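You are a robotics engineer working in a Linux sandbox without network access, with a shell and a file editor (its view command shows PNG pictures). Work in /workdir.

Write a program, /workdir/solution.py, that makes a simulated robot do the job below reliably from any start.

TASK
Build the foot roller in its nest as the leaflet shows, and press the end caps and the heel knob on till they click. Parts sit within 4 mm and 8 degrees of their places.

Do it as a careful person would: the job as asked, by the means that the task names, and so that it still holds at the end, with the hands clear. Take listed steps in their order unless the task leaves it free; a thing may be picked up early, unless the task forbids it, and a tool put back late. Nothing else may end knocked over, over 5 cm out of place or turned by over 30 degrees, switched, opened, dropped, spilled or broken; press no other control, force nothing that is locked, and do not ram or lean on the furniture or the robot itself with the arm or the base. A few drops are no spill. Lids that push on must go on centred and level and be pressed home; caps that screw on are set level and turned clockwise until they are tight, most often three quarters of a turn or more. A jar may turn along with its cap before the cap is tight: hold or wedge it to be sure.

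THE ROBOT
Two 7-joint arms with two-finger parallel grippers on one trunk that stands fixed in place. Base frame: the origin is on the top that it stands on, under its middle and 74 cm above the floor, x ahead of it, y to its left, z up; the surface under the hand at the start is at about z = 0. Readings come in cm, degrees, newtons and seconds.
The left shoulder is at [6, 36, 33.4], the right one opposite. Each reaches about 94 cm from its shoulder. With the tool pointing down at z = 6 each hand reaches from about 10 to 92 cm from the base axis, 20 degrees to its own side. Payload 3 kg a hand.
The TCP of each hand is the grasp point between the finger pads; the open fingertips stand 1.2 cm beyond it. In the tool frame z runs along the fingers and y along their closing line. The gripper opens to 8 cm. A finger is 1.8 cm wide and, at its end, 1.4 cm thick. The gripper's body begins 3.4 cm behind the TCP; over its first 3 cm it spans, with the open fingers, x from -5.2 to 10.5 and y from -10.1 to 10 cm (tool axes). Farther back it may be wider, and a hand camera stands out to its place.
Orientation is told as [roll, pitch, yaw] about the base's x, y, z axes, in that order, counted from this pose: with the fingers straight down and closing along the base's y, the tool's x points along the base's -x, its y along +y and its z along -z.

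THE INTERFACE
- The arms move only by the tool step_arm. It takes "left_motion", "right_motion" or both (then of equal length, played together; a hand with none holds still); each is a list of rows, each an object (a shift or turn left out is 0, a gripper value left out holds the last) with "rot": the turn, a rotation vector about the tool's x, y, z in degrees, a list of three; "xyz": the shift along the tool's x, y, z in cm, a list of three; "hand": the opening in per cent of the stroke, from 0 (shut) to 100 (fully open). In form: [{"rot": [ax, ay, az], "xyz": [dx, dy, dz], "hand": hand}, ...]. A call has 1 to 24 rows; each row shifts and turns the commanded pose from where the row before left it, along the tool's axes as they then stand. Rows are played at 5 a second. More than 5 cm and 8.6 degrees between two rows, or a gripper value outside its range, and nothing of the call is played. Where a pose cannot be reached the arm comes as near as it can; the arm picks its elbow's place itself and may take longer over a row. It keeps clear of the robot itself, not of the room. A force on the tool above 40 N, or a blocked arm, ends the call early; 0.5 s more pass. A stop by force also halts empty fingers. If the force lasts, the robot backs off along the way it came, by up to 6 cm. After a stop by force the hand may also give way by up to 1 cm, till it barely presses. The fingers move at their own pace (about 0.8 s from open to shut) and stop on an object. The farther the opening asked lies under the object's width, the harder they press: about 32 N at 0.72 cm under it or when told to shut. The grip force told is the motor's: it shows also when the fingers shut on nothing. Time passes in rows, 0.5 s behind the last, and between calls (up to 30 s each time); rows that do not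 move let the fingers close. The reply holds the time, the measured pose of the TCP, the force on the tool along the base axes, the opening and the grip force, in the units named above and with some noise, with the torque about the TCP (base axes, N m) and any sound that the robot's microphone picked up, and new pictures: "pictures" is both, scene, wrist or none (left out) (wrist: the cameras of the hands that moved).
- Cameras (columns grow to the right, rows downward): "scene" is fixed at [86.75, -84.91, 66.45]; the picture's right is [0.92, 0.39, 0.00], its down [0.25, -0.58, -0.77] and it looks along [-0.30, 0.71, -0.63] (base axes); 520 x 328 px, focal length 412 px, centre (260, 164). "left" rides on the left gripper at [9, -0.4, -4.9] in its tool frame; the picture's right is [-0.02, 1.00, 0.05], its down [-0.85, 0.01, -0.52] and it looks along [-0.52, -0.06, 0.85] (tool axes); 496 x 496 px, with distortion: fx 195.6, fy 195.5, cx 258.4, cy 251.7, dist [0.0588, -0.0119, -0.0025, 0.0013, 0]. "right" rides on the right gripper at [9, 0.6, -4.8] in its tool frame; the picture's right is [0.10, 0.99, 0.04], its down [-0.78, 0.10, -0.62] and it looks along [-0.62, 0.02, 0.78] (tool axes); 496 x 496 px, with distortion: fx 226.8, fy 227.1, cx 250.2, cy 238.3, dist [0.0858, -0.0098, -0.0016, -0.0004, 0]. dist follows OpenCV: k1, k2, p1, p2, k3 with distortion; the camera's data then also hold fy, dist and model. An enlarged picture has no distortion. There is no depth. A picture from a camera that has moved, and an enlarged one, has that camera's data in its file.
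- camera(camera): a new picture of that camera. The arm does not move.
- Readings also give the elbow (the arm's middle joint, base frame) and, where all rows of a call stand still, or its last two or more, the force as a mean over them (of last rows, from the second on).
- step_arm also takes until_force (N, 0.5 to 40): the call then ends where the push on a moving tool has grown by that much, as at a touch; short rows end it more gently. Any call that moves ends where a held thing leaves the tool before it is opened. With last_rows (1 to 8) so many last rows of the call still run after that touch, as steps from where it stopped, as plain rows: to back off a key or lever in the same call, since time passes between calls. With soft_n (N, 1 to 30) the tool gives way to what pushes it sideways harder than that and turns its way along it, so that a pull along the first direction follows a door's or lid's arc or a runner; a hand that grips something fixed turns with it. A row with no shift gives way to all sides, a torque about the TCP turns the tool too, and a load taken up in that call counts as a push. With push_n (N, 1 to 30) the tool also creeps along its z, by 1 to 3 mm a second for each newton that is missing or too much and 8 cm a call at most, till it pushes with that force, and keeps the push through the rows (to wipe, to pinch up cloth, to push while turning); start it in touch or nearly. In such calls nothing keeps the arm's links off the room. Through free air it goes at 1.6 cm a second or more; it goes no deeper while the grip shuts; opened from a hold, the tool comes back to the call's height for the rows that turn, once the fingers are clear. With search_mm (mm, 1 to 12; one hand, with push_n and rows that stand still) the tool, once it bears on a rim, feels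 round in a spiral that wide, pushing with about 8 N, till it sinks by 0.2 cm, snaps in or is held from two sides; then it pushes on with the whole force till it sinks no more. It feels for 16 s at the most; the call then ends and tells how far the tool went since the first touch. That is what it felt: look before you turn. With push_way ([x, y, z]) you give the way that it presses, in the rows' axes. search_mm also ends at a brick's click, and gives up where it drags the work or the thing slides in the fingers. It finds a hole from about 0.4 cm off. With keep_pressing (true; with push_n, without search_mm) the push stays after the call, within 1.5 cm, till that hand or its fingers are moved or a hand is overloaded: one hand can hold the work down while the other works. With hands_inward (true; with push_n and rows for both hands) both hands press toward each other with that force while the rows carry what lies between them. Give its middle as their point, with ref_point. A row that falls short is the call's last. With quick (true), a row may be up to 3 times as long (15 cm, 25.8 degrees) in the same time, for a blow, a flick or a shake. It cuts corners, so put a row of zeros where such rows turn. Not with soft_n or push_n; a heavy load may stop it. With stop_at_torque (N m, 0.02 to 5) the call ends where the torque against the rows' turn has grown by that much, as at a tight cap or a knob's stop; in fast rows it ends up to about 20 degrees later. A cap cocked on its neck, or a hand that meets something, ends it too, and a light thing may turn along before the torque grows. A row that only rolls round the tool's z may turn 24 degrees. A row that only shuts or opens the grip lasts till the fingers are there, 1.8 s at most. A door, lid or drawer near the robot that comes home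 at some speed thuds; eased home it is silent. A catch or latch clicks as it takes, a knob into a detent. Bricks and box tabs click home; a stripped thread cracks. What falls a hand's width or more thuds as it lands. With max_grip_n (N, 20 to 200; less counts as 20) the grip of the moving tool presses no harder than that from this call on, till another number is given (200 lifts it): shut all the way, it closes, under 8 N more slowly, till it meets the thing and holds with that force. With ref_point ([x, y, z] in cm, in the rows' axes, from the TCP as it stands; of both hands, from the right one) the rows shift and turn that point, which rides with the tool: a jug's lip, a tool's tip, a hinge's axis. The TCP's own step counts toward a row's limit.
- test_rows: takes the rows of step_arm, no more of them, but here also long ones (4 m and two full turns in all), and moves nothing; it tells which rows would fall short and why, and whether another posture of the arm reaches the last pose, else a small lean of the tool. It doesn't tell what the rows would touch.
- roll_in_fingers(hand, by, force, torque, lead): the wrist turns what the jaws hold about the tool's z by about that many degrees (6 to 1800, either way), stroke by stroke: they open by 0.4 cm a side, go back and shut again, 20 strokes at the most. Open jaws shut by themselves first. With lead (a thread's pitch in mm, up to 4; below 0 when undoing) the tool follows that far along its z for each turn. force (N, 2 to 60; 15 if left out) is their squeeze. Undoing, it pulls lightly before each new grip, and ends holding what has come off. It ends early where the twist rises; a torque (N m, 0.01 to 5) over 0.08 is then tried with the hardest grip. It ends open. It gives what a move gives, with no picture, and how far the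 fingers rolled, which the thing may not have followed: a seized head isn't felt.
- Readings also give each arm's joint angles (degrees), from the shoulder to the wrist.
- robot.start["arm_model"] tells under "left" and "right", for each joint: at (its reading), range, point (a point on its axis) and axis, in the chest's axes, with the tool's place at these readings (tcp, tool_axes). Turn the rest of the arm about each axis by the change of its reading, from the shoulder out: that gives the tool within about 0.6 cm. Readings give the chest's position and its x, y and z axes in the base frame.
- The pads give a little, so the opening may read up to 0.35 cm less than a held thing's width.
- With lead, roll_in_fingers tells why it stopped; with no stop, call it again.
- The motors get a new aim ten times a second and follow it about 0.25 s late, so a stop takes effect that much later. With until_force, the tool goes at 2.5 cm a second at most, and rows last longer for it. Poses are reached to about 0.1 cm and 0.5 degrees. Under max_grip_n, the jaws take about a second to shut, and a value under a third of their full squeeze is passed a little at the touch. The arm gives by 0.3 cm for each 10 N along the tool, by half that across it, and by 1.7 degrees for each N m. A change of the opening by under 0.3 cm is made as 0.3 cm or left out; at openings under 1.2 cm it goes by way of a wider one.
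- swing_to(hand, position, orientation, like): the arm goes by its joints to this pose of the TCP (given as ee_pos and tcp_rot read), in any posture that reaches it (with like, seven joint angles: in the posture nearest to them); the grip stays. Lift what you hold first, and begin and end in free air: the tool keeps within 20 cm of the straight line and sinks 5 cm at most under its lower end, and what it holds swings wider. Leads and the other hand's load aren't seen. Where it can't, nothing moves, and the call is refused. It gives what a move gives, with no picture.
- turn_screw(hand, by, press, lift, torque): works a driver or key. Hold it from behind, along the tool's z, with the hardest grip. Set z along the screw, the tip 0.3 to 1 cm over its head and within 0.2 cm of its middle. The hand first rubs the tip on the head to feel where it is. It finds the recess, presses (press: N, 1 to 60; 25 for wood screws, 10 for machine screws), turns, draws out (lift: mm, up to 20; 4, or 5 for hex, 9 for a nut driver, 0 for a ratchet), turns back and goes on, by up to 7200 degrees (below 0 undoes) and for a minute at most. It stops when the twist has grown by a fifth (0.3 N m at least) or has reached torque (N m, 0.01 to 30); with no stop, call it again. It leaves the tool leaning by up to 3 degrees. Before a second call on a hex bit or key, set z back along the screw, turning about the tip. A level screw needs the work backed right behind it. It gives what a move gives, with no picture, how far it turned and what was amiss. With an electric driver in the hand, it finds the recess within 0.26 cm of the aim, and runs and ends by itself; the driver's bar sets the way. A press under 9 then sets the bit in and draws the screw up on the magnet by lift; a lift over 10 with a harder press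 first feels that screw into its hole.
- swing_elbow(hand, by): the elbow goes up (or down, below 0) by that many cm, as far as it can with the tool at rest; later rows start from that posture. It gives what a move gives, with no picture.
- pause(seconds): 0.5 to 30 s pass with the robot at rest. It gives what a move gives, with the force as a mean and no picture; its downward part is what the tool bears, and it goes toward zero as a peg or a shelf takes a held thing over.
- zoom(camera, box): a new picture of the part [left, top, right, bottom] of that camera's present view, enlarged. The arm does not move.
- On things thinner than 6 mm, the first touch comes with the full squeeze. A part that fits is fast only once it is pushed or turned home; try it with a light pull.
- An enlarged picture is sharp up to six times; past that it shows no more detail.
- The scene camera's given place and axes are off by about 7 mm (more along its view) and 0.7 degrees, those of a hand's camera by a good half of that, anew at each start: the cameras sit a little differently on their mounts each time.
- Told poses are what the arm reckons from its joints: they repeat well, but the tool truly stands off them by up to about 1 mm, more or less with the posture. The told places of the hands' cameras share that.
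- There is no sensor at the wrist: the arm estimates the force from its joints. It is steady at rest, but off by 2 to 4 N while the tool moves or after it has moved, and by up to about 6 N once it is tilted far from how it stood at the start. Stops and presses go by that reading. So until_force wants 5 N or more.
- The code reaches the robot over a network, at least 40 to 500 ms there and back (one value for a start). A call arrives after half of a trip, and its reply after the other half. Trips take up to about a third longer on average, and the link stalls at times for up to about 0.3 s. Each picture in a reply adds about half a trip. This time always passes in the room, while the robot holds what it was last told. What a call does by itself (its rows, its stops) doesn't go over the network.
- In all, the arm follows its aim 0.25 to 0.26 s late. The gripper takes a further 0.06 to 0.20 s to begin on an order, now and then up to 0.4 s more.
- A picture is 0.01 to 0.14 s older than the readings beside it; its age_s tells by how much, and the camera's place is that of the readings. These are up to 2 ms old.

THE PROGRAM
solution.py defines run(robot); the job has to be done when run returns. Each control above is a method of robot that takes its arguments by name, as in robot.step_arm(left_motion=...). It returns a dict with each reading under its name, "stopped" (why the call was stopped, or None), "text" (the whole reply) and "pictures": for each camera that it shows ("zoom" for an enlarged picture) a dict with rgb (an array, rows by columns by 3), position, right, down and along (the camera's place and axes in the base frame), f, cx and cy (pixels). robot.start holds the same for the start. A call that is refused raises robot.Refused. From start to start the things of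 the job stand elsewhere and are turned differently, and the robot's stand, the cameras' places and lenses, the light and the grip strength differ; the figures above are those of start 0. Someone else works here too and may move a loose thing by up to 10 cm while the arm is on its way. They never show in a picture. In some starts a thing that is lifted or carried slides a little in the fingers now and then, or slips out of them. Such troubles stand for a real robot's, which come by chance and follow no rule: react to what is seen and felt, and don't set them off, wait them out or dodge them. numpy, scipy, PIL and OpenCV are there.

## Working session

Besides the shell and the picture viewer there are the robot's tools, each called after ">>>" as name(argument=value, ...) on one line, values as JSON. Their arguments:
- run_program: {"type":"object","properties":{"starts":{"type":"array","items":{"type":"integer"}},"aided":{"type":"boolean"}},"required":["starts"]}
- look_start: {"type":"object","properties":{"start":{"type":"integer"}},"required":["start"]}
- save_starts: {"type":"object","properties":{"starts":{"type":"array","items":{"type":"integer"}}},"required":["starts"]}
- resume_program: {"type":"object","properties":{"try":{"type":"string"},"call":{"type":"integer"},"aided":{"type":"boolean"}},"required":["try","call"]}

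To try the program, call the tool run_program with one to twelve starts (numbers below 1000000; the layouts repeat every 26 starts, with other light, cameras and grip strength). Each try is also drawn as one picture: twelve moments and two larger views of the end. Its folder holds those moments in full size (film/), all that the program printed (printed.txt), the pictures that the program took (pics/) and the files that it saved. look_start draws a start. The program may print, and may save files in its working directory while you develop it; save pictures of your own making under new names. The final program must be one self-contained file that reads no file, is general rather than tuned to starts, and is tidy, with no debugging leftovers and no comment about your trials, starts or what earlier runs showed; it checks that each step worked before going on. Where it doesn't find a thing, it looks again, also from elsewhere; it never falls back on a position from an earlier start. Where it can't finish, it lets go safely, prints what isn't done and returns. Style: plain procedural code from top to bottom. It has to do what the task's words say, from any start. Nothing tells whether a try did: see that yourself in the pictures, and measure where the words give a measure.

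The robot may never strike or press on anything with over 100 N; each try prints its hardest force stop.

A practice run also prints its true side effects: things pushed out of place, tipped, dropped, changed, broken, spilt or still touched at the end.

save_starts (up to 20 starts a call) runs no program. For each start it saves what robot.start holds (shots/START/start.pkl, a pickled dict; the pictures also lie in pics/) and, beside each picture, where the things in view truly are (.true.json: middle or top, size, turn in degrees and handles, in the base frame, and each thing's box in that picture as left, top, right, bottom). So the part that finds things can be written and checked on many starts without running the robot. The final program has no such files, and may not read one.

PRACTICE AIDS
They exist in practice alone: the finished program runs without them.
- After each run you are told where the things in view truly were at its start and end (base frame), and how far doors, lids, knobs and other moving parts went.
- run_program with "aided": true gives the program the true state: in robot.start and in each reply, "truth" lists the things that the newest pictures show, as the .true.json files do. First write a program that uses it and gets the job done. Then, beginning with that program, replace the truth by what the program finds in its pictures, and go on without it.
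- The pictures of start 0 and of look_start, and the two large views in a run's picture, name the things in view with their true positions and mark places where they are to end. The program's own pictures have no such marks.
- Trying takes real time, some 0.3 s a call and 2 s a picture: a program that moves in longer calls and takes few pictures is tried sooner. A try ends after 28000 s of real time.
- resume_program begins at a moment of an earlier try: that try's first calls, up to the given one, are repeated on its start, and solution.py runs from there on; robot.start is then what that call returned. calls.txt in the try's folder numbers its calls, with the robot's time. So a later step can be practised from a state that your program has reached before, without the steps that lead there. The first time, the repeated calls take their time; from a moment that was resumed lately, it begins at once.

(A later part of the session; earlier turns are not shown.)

View /workdir/v/a.png

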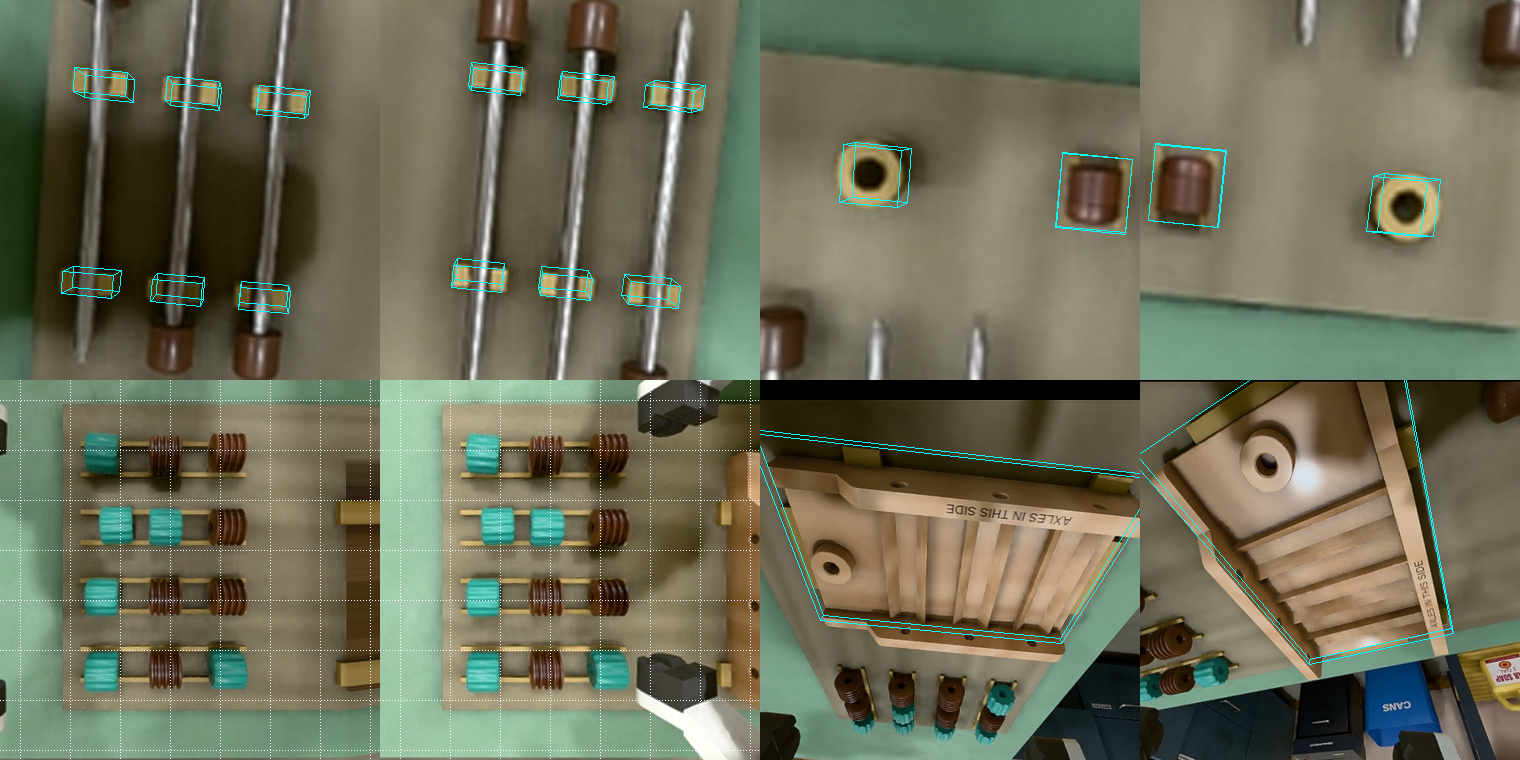

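```bash
cd /workdir && ls && wc -l src/*.py && cat src/1_core.py
```

```text
__pycache__
build.sh
dev
ed.py
lib.py
mont.py
pics
runs
sh.py
shots
solution.py
src
start0
t.py
truths.txt
v
  421 src/1_core.py
  164 src/2_see.py
  152 src/3_frame.py
  229 src/4_parts.py
  313 src/5_handle.py
  190 src/6_job.py
   38 src/dbg.py
   36 src/e7.py
   12 src/e8.py
 1555 total
"""Builds the foot roller: three rows of rollers with their axles, the end caps, the heel knob.

Lengths are in cm and angles in degrees. Work coordinates have their origin on the board under
the middle of the frame's middle row, x away from the knob's socket and y toward the side from
which the axles go in. They are scaled with the kit, so that the rows lie 6 apart.
"""
from itertools import product

import cv2
import numpy as np
from scipy.ndimage import gaussian_filter, gaussian_filter1d
from scipy.spatial.transform import Rotation

X, Y, Z = np.eye(3)
HANDS = ("left", "right")
OTHER = {"left": "right", "right": "left"}
SIDE = {"left": 1, "right": -1}

# The kit, in work coordinates.
ROWS = (6.0, 0.0, -6.0)
WALL_IN, WALL_OUT, WALL_TOP, WALL_LOW = 5.958, 7.131, 4.068, 2.314
HOLE_Z, ROLLER_Z, TABLE_Z = 2.95, 2.75, -0.5
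ROLLER_LENGTH, AXLE_TIP = 2.895, 16.8
SOCKET = np.array([-11.817, 0.0, 2.325])
HOLDER = np.array([-14.0, 35.3, 1.3])
FRAME_BOXES = np.array(
    [((-14.21, -6, 0), (9.07, 6, 1.017)), ((-13.2, -1.4, 0), (-10.4, 1.4, SOCKET[2]))]
    + [((x0, y, 0), (9.08, y + WALL_OUT - WALL_IN, top)) for y in (-WALL_OUT, WALL_IN)
       for x0, top in ((-14.27, WALL_LOW), (-8.95, 3.3), (-8.33, WALL_TOP))]
    + [((x + dx, -6, 0), (x + dx + 0.12, 6, 1.923)) for x in ROWS for dx in (-1.71, 1.59)])
BOARD_BOXES = np.array(
    [((-19.8, -37, -1), (11.1, 38.8, 0)), ((-15.5, -8.3, 0), (10.2, 8.3, 0.7)),
     ((-15.1, 34.2, 0), (-12.9, 36.4, 1.3))]
    + [((x - 1.4, 33.8, 0), (x + 1.4, 36.8, 0.3)) for x in (6.3, 0.4, -5.5)]
    + [((x - 1.1, y - 0.5, 0), (x + 1.1, y + 0.5, 1.6))
       for x in (-9.3, -13.2, -17.1) for y in (15.5, 24.2)])
LEAFLET_WIDTH, LEAFLET_SLANT, LEAFLET_LEAN = 41.0, 30.0, 31.0

# Each part is turned about its axis: convex pieces, given as (place along the axis, radius).
# A part's centre is where it is gripped. The axis points to the tip, the bore or the peg.
BALL = [(-1.75 * np.cos(t), 1.75 * np.sin(t)) for t in np.linspace(0.1, 3.04, 16)]
SHAPES = {
    "brown": [[(-1.447, 1.7), (1.447, 1.7)]],
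    "teal": [[(-1.447, 1.66), (1.447, 1.66)]],
    "axle": [[(-1.03, 0.6), (-0.9, 0.88), (-0.6, 1.05), (1.02, 1.05)],
             [(1.02, 0.36), (AXLE_TIP - 0.7, 0.36), (AXLE_TIP, 0.12)]],
    "cap": [[(-1.05, 0.6), (-0.92, 0.88), (-0.62, 1.05), (1.05, 1.05)]],
    "knob": [BALL, [(1.6, 0.7), (2.0, 1.05), (2.45, 1.15)], [(2.45, 0.55), (3.4, 0.55), (3.55, 0.42)]],
}

COLOURS = ("brown", "teal")
PATTERN = (("brown", "teal", "teal", "brown"), ("teal", "brown", "brown", "teal"), ("brown", "teal", "teal", "brown"))
GRIP_DEPTH = {"brown": 0.45, "teal": 0.45, "axle": 0.35, "cap": 0.6, "knob": 0.15}
STORES = {"brown": (-4, -26), "teal": (-4, -26), "axle": (-8, 20), "cap": (-4, 39), "knob": (-4, 39)}
STAGES = ((2, 15), (2, 22), (-2, 28), (2, -14), (-9, -14), (-4, -26))
LEANS = [(-25, 0), (0, 25), (15, 0), (0, -25), (0, 0), (-20, 30), (-20, -30), (25, 25), (25, -25)]
COUNT = {"brown": 6, "teal": 6, "axle": 3, "cap": 3, "knob": 1}
HOVER = 5.0
SURE = 0.4  # the least score at which a part counts as seen

NOW = {}      # the latest readings
ARM = {}      # each arm's joints
ORDERED = {}  # the pose that each hand was last told to take
EYE = {}      # each hand camera's mount and its correction
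WORK = {}     # where the frame and the leaflet stand
HELD = {}     # what each hand holds, in tool coordinates
PARTS = []    # the parts seen so far, in base coordinates


# ---------------------------------------------------------------- geometry

def norm(v):
    return np.linalg.norm(v, axis=-1)


def unit(v):
    return v / (norm(v)[..., None] + 1e-12)


def turn(axis, degrees=1.0):
    return Rotation.from_rotvec(np.radians(degrees) * np.asarray(axis)).as_matrix()


def angle(a, b):
    return np.degrees(np.arccos(np.clip(unit(a) @ unit(b), -1, 1)))


def basis(axis, up):
    """Axes with x along axis and z as near to up as can be."""
    across = unit(np.cross(up + [1e-6, 2e-6, 0], axis))
    return np.c_[axis, across, np.cross(axis, across)]


def circle_round(axis):
    turns = np.linspace(0, 2 * np.pi, 40, endpoint=False)
    return np.c_[np.cos(turns), np.sin(turns)] @ basis(axis, Z).T[1:]


def to_base(point):
    return WORK["origin"] + WORK["scale"] * np.asarray(point, float) @ WORK["axes"].T


def to_work(point):
    return (point - WORK["origin"]) @ WORK["axes"] / WORK["scale"]


def heading_of(way):
    x, y, _ = way @ WORK["axes"]
    return np.degrees(np.arctan2(y, x))


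def tool_axes(heading, lean=0.0, roll=0.0):
    """Fingers down with the camera toward heading; a lean over 0 lowers the camera."""
    return WORK["axes"] @ turn(Z, heading) @ turn(X, roll) @ turn(Y, lean) @ np.diag([1.0, -1, -1])


def note(reply):
    NOW.update(reply, heard=str(reply.get("heard", "")))
    if reply.get("stopped") or NOW["heard"]: log("   !!", reply.get("stopped"), NOW["heard"]) #D
    return reply


def pose(hand):
    tilt = Rotation.from_euler("xyz", NOW[hand + "_tcp_rot"], degrees=True).as_matrix()
    return np.array(NOW[hand + "_ee_pos"], float), tilt @ np.diag([-1.0, 1, -1])


def joints(hand):
    return np.array(NOW[hand + "_joint angles"], float)


def opening(hand):
    return NOW[hand + "_grip_width"]


def force(hand):
    return np.array(NOW[hand + "_wrist_force"], float)


def carried(part, place, axes):
    """A part given in tool coordinates, in base coordinates."""
    return dict(part, centre=place + axes @ part["centre"], axis=axes @ part["axis"])


def in_tool(part, place, axes):
    return dict(part, centre=(part["centre"] - place) @ axes, axis=part["axis"] @ axes)


def pieces(kind):
    return [WORK["scale"] * np.array(piece) for piece in SHAPES[kind]]


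def width_of(kind):
    return 2 * pieces(kind)[0][:, 1].max()


# ---------------------------------------------------------------- the arms

def load_arms(start):
    for hand in HANDS:
        arm = {key: np.array(value, float) for key, value in start["arm_model"][hand].items()}
        arm["point"] += start["chest position"]
        arm["tcp"] += start["chest position"]
        arm["axis"] = unit(arm["axis"])
        arm["tool_axes"] = Rotation.from_matrix(arm["tool_axes"].T).as_matrix()
        ARM[hand], ORDERED[hand] = arm, pose(hand)


def forward(hand, q):
    """The tool's place and axes, and each joint's point and axis, at joint angles q."""
    arm = ARM[hand]
    turns = Rotation.from_rotvec(np.radians(q - arm["at"])[:, None] * arm["axis"]).as_matrix()
    total, shift, points, ways = np.eye(3), np.zeros(3), [], []
    for point, way, step in zip(arm["point"], arm["axis"], turns):
        points.append(total @ point + shift)
        ways.append(total @ way)
        total = total @ step
        shift = points[-1] - total @ point
    return total @ arm["tcp"] + shift, total @ arm["tool_axes"], np.array(points), np.array(ways)


def solve(hand, place, axes, q):
    """Joint angles near q for a pose, well inside their ranges and with the elbow up, or None."""
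    low = ARM[hand]["range"][:, 0] + [10, 8, 10, 32, 10, 6, 5]
    high = ARM[hand]["range"][:, 1] - [10, 8, 10, 8, 10, 6, 5]
    upright = np.array([0, 0, 1e-5, 0, 1e-6, 0, 0])
    q = np.array(q, float)
    for _ in range(60):
        at, stand, points, ways = forward(hand, q)
        error = np.r_[place - at, 20 * Rotation.from_matrix(axes @ stand.T).as_rotvec()]
        jacobian = np.radians(np.c_[np.cross(ways, at - points), 20 * ways])
        over = np.clip(q, low, high) - q
        limit = 0.01 * (over != 0)
        damping = np.diag(limit + upright + 2e-5 + 1e-4 * min(error @ error, 30))
        step = np.linalg.solve(jacobian @ jacobian.T + damping,
                               jacobian @ error + limit * over - upright * q)
        q += step * 20 / max(20, abs(step).max())
        if abs(step).max() < 0.1:
            break
    return q if norm(error) + 0.05 * abs(over).max() < 0.15 else None


def postures(hand, place, axes):
    """The postures that reach a pose, the most upright one first."""
    out = place - 21 * axes[:, 2] - ARM[hand]["point"][0]
    if norm(out) > 81:
        return []
    azimuth = np.degrees(np.arctan2(out[1], out[0]))
    yaw = np.degrees(np.arctan2(-axes[0, 1], axes[1, 1]))
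    wrist = (SIDE[hand] * (yaw - azimuth) + 225) % 360 - 225
    found = [solve(hand, place, axes, [-SIDE[hand] * azimuth, 30, 0, 110, 0, 40, last])
             for last in (wrist, wrist - 360, wrist + 360) if -245 < last < 155]
    return sorted((q for q in found if q is not None and abs(q[2]) < 30 and abs(q[4]) < 85), key=lambda q: abs(q[2]))


# ---------------------------------------------------------------- keeping clear

def part_balls(part):
    """Balls (x, y, z, radius) that stand for a part."""
    balls = []
    for piece in pieces(part["kind"]):
        first, last = piece[0, 0], piece[-1, 0]
        along = np.linspace(first, last, 12) if last - first > 5 else [(first + last) / 2]
        balls += [(*(part["centre"] + t * part["axis"]), 1.05 * piece[:, 1].max()) for t in along]
    return np.array(balls)


def hand_balls(hand, place, axes, width, load=None):
    """Balls for a gripper and its load."""
    half = width / 2
    balls = [(x, side * (half + y), z, 0.25) for x in (-0.65, 0.65) for side in (-1, 1)
             for y, z in ((0.25, 0.95), (1.15, 0.9), (1.2, -0.4))]
    balls += [(0, side * (half + 1.4), -2.2, 1.1) for side in (-1, 1)]
    balls += [(0, y, z, radius) for y in np.linspace(-8.2, 8.2, 9) for z, radius in ((-5.5, 2.6), (-8.5, 3))]
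    balls += [(x, y, -3.9, 0.7) for x in (-1.5, 1.5) for y in (-9.8, 9.8)]
    balls += [(-4.5, y, z, 1.1) for y in (-1, 1) for z in (-4.6, -7.2)]
    balls += [(0, 0, -13.5, 5), (0, 0, -18, 5.2), (0, 0, -24, 5.2), (6, 0, -8.5, 1.8)]
    balls += [(*(EYE[hand]["place"] - 1.6 * EYE[hand]["axes"][:, 2]), 2.8)]
    balls = np.vstack([balls] + ([part_balls(load)] if load else []))
    return np.c_[place + balls[:, :3] @ axes.T, balls[:, 3]]


def arm_balls(hand, q):
    """Balls for the elbow, the forearm and the wrist."""
    _, _, points, ways = forward(hand, q)
    elbow, wrist, left = points[3], points[5], ways[5]
    back = ways[4] * np.sign(ways[4] @ (elbow - wrist))
    return np.array([(*elbow, 10), (*wrist, 5.8), (*(wrist + 8 * left), 5.6),
                     (*(wrist + 10 * back + 7 * left), 5), (*(wrist + 20 * back + left), 6.5),
                     (*(wrist + 29 * back), 7), (*(wrist + points[6]) / 2, 5.2)])


def body_balls(hand, q):
    place, axes = forward(hand, q)[:2]
    return np.r_[hand_balls(hand, place, axes, opening(hand), HELD.get(hand)), arm_balls(hand, q)]


def box_gap(excess):
    return norm(np.maximum(excess, 0)) + np.minimum(excess.max(-1), 0)


def ball_gap(balls, others):
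    return (norm(balls[:, None, :3] - others[:, :3]) - balls[:, None, 3] - others[:, 3]).min()


def leaflet_gap(points):
    front, along, up = np.moveaxis((points - WORK["leaflet"][0]) @ WORK["leaflet"][1], -1, 0)
    cos, sin = np.cos(np.radians(LEAFLET_LEAN)), np.sin(np.radians(LEAFLET_LEAN))
    return np.max([front * cos + up * sin, abs(along) - LEAFLET_WIDTH / 2 - 1,
                   up - LEAFLET_SLANT * cos, -front - 20], 0) - 0.4 - 0.04 * up.clip(0, 26)


def clearance(balls):
    """The least gap between balls and the table, the kit, the leaflet and the robot's feet."""
    points, scale = balls[:, :3], WORK["scale"]
    local = to_work(points)
    boxes = np.r_[FRAME_BOXES, BOARD_BOXES]
    excess = np.maximum(boxes[:, 0] - local[:, None], local[:, None] - boxes[:, 1])
    gaps = [scale * (local[:, 2] - TABLE_Z), scale * box_gap(excess).min(1), leaflet_gap(points)]
    for part in PARTS:
        along = (points - part["centre"]) @ part["axis"]
        out = norm(points - part["centre"] - along[:, None] * part["axis"])
        for piece in pieces(part["kind"]):
            beyond = np.maximum(piece[0, 0] - along, along - piece[-1, 0])
            gaps.append(box_gap(np.c_[beyond, out - piece[:, 1].max()]))
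    feet = [(0, 0, z, 7) for z in range(0, 70, 6)]
    feet += [(*ARM[hand]["point"][0, :2], z, radius) for hand in HANDS
             for z, radius in ((0, 10), (7, 8), (14, 7), (21, 7.5), (33, 11))]
    return min((np.min(gaps, 0) - balls[:, 3]).min(), ball_gap(balls, np.array(feet)))


def reach(hand, poses, width, margin=0.1, beside=None):
    """Joint angles at the first pose, from which the arm passes through all poses, or None."""
    grippers = [hand_balls(hand, place, axes, width) for place, axes in poses]

    def free(balls):
        return clearance(balls) > margin and (beside is None or ball_gap(balls, beside) > 2)

    if not free(np.vstack(grippers)):
        return None
    for first in postures(hand, *poses[0]):
        path = [first]
        for place, axes in poses[1:]:
            q = solve(hand, place, axes, path[-1])
            if q is None or abs(q - path[-1]).max() > 60:
                break
            path.append(q)
        if len(path) == len(poses) and free(np.vstack([arm_balls(hand, q) for q in path])):
            return first
    return None


# ---------------------------------------------------------------- moving

def twist(stand, axes):
    return Rotation.from_matrix(stand.T @ axes).as_rotvec(degrees=True)


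def rows_along(hand, poses):
    return [{"xyz": ((place - start) @ stand).tolist(), "rot": twist(stand, axes).tolist()}
            for (start, stand), (place, axes) in zip([ORDERED[hand]] + poses, poses)]


def between(first, last, share):
    return first[0] + share * (last[0] - first[0]), first[1] @ turn(twist(first[1], last[1]), share)


def line_to(hand, place, axes, count):
    return [between(ORDERED[hand], (place, axes), (i + 1) / count) for i in range(count)]


def play(robot, ways, **options):
    """Moves one hand or both through their poses, one pose a row; tells whether nothing stopped them."""
    rows = {hand + "_motion": rows_along(hand, way) for hand, way in ways.items()}
    stopped = note(robot.step_arm(**rows, **options))["stopped"]
    ORDERED.update({hand: pose(hand) if stopped else way[-1] for hand, way in ways.items()})
    return not stopped


def glide(robot, hand, place, axes=None, step=2.0, **options):
    """A short straight move, by step each row; tells whether the tool got there."""
    start, stand = ORDERED[hand]
    axes = stand if axes is None else axes
    count = int(min(max(norm(place - start) / step, norm(twist(stand, axes)) / 6), 23)) + 1
    free = play(robot, {hand: line_to(hand, place, axes, count)}, **options)
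    short = norm(pose(hand)[0] - place) > 0.4
    if free and norm(pose(hand)[0] - place) > 0.25: log("   glide off", hand, (pose(hand)[0] - place) @ WORK["axes"], force(hand) @ WORK["axes"]) #D
    if short and norm(force(hand)) < 5:
        ORDERED[hand] = pose(hand)
    return free and not short


def set_jaws(robot, hand, width):
    note(robot.step_arm(**{hand + "_motion": [{"hand": float(np.clip(width / 0.08, 0, 100))}]}))


def route(hand, goal):
    """Poses, each with its posture, that lead to the goal posture clear of everything; or None."""
    start, other = joints(hand), body_balls(OTHER[hand], joints(OTHER[hand]))
    here, there = forward(hand, start)[0], forward(hand, goal)[0]

    def gap(balls):
        return min(clearance(balls), ball_gap(balls, other) - 1.5)

    ends = gap(np.r_[body_balls(hand, start), body_balls(hand, goal)]) - 0.3
    ahead, aside = WORK["axes"][:, 0], SIDE[hand] * WORK["axes"][:, 1]
    detours = sorted((up * Z + out * ahead + back * aside
                      for up, out, back in product((0, 3, 7, 14, 24), (0, 9, 20), (0, 15, -10))), key=norm)
    shares = np.linspace(0, 1, 4 + int(max(abs(goal - start).max() / 8, norm(there - here) / 3)))
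    arch = [(share, np.sin(np.pi * share)) for share in shares]
    gate = [(0, 0), (0, 0.3), (0, 0.6)] + [(share, 1) for share in shares] + [(1, 0.6), (1, 0.3), (1, 0)]
    for need, detour, stops in product((min(1.5, ends), min(0.3, ends)), detours, (arch, gate)):
        path = []
        for share, out in stops:
            q = start + share * (goal - start)
            place, axes = here + share * (there - here) + out * detour, forward(hand, q)[1]
            if gap(hand_balls(hand, place, axes, opening(hand), HELD.get(hand))) < need:
                break
            q = solve(hand, place, axes, q)
            if q is None or gap(arm_balls(hand, q)) < need:
                break
            path.append((place, axes, q))
        else:
            return path
    return None


def travel(robot, hand, goal, alone=True):
    """Leads the tool to where a posture has it, by default with the other arm out of the way.

    It starts and stops softly. The elbow sags on a long way, so it is raised after each stretch.
    """
    path = route(hand, goal) if not alone or park(robot, OTHER[hand]) else None
    if path is None:
        log("   no route", hand) #D
        return False
    step = 1.8 if hand in HELD else 2.8
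    rows = np.cumsum([0] + [max(norm(b[0] - a[0]) / step, norm(twist(a[1], b[1])) / 5, 1e-6)
                            for a, b in zip(path, path[1:])])
    even = np.linspace(0, 1, int(rows[-1]) + 3)[1:]
    stops = np.interp(even - 0.09 * np.sin(2 * np.pi * even), rows / rows[-1], range(len(path))) * (1 - 1e-9)
    for stretch in np.array_split(stops, len(stops) // 24 + 1):
        poses = [between(path[int(stop)], path[int(stop) + 1], stop % 1) for stop in stretch]
        ORDERED[hand] = pose(hand)
        tried = robot.test_rows(**{hand + "_motion": rows_along(hand, poses)})
        if hand + " hand would fall short" in tried: log("   would fall short", hand, joints(hand), goal.round(), tried[hand + " hand would fall short"]) #D
        if hand + " hand would fall short" in tried or not play(robot, {hand: poses}):
            return False
        if abs(joints(hand)[2]) > abs(path[round(stretch[-1])][2][2]) + 22:
            note(robot.swing_elbow(hand=hand, by=20))
    ORDERED[hand] = pose(hand)
    if abs(joints(hand) - goal).max() > 35 or norm(pose(hand)[0] - path[-1][0]) > 0.3 or clearance(arm_balls(hand, joints(hand))) < 2: log("   posture", hand, goal.round(), joints(hand).round(), pose(hand)[0] - poses[-1][0], clearance(arm_balls(hand, joints(hand)))) #D
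    return norm(pose(hand)[0] - path[-1][0]) < 1


def park(robot, hand):
    out = to_base([10, 45 * SIDE[hand], 0]) - ARM[hand]["point"][0]
    q = np.array([-SIDE[hand] * np.degrees(np.arctan2(out[1], out[0])) - 50, -28, 0, 150, 0, 58, -45])
    return norm(forward(hand, q)[0] - pose(hand)[0]) < 3 or travel(robot, hand, q, alone=False)
```

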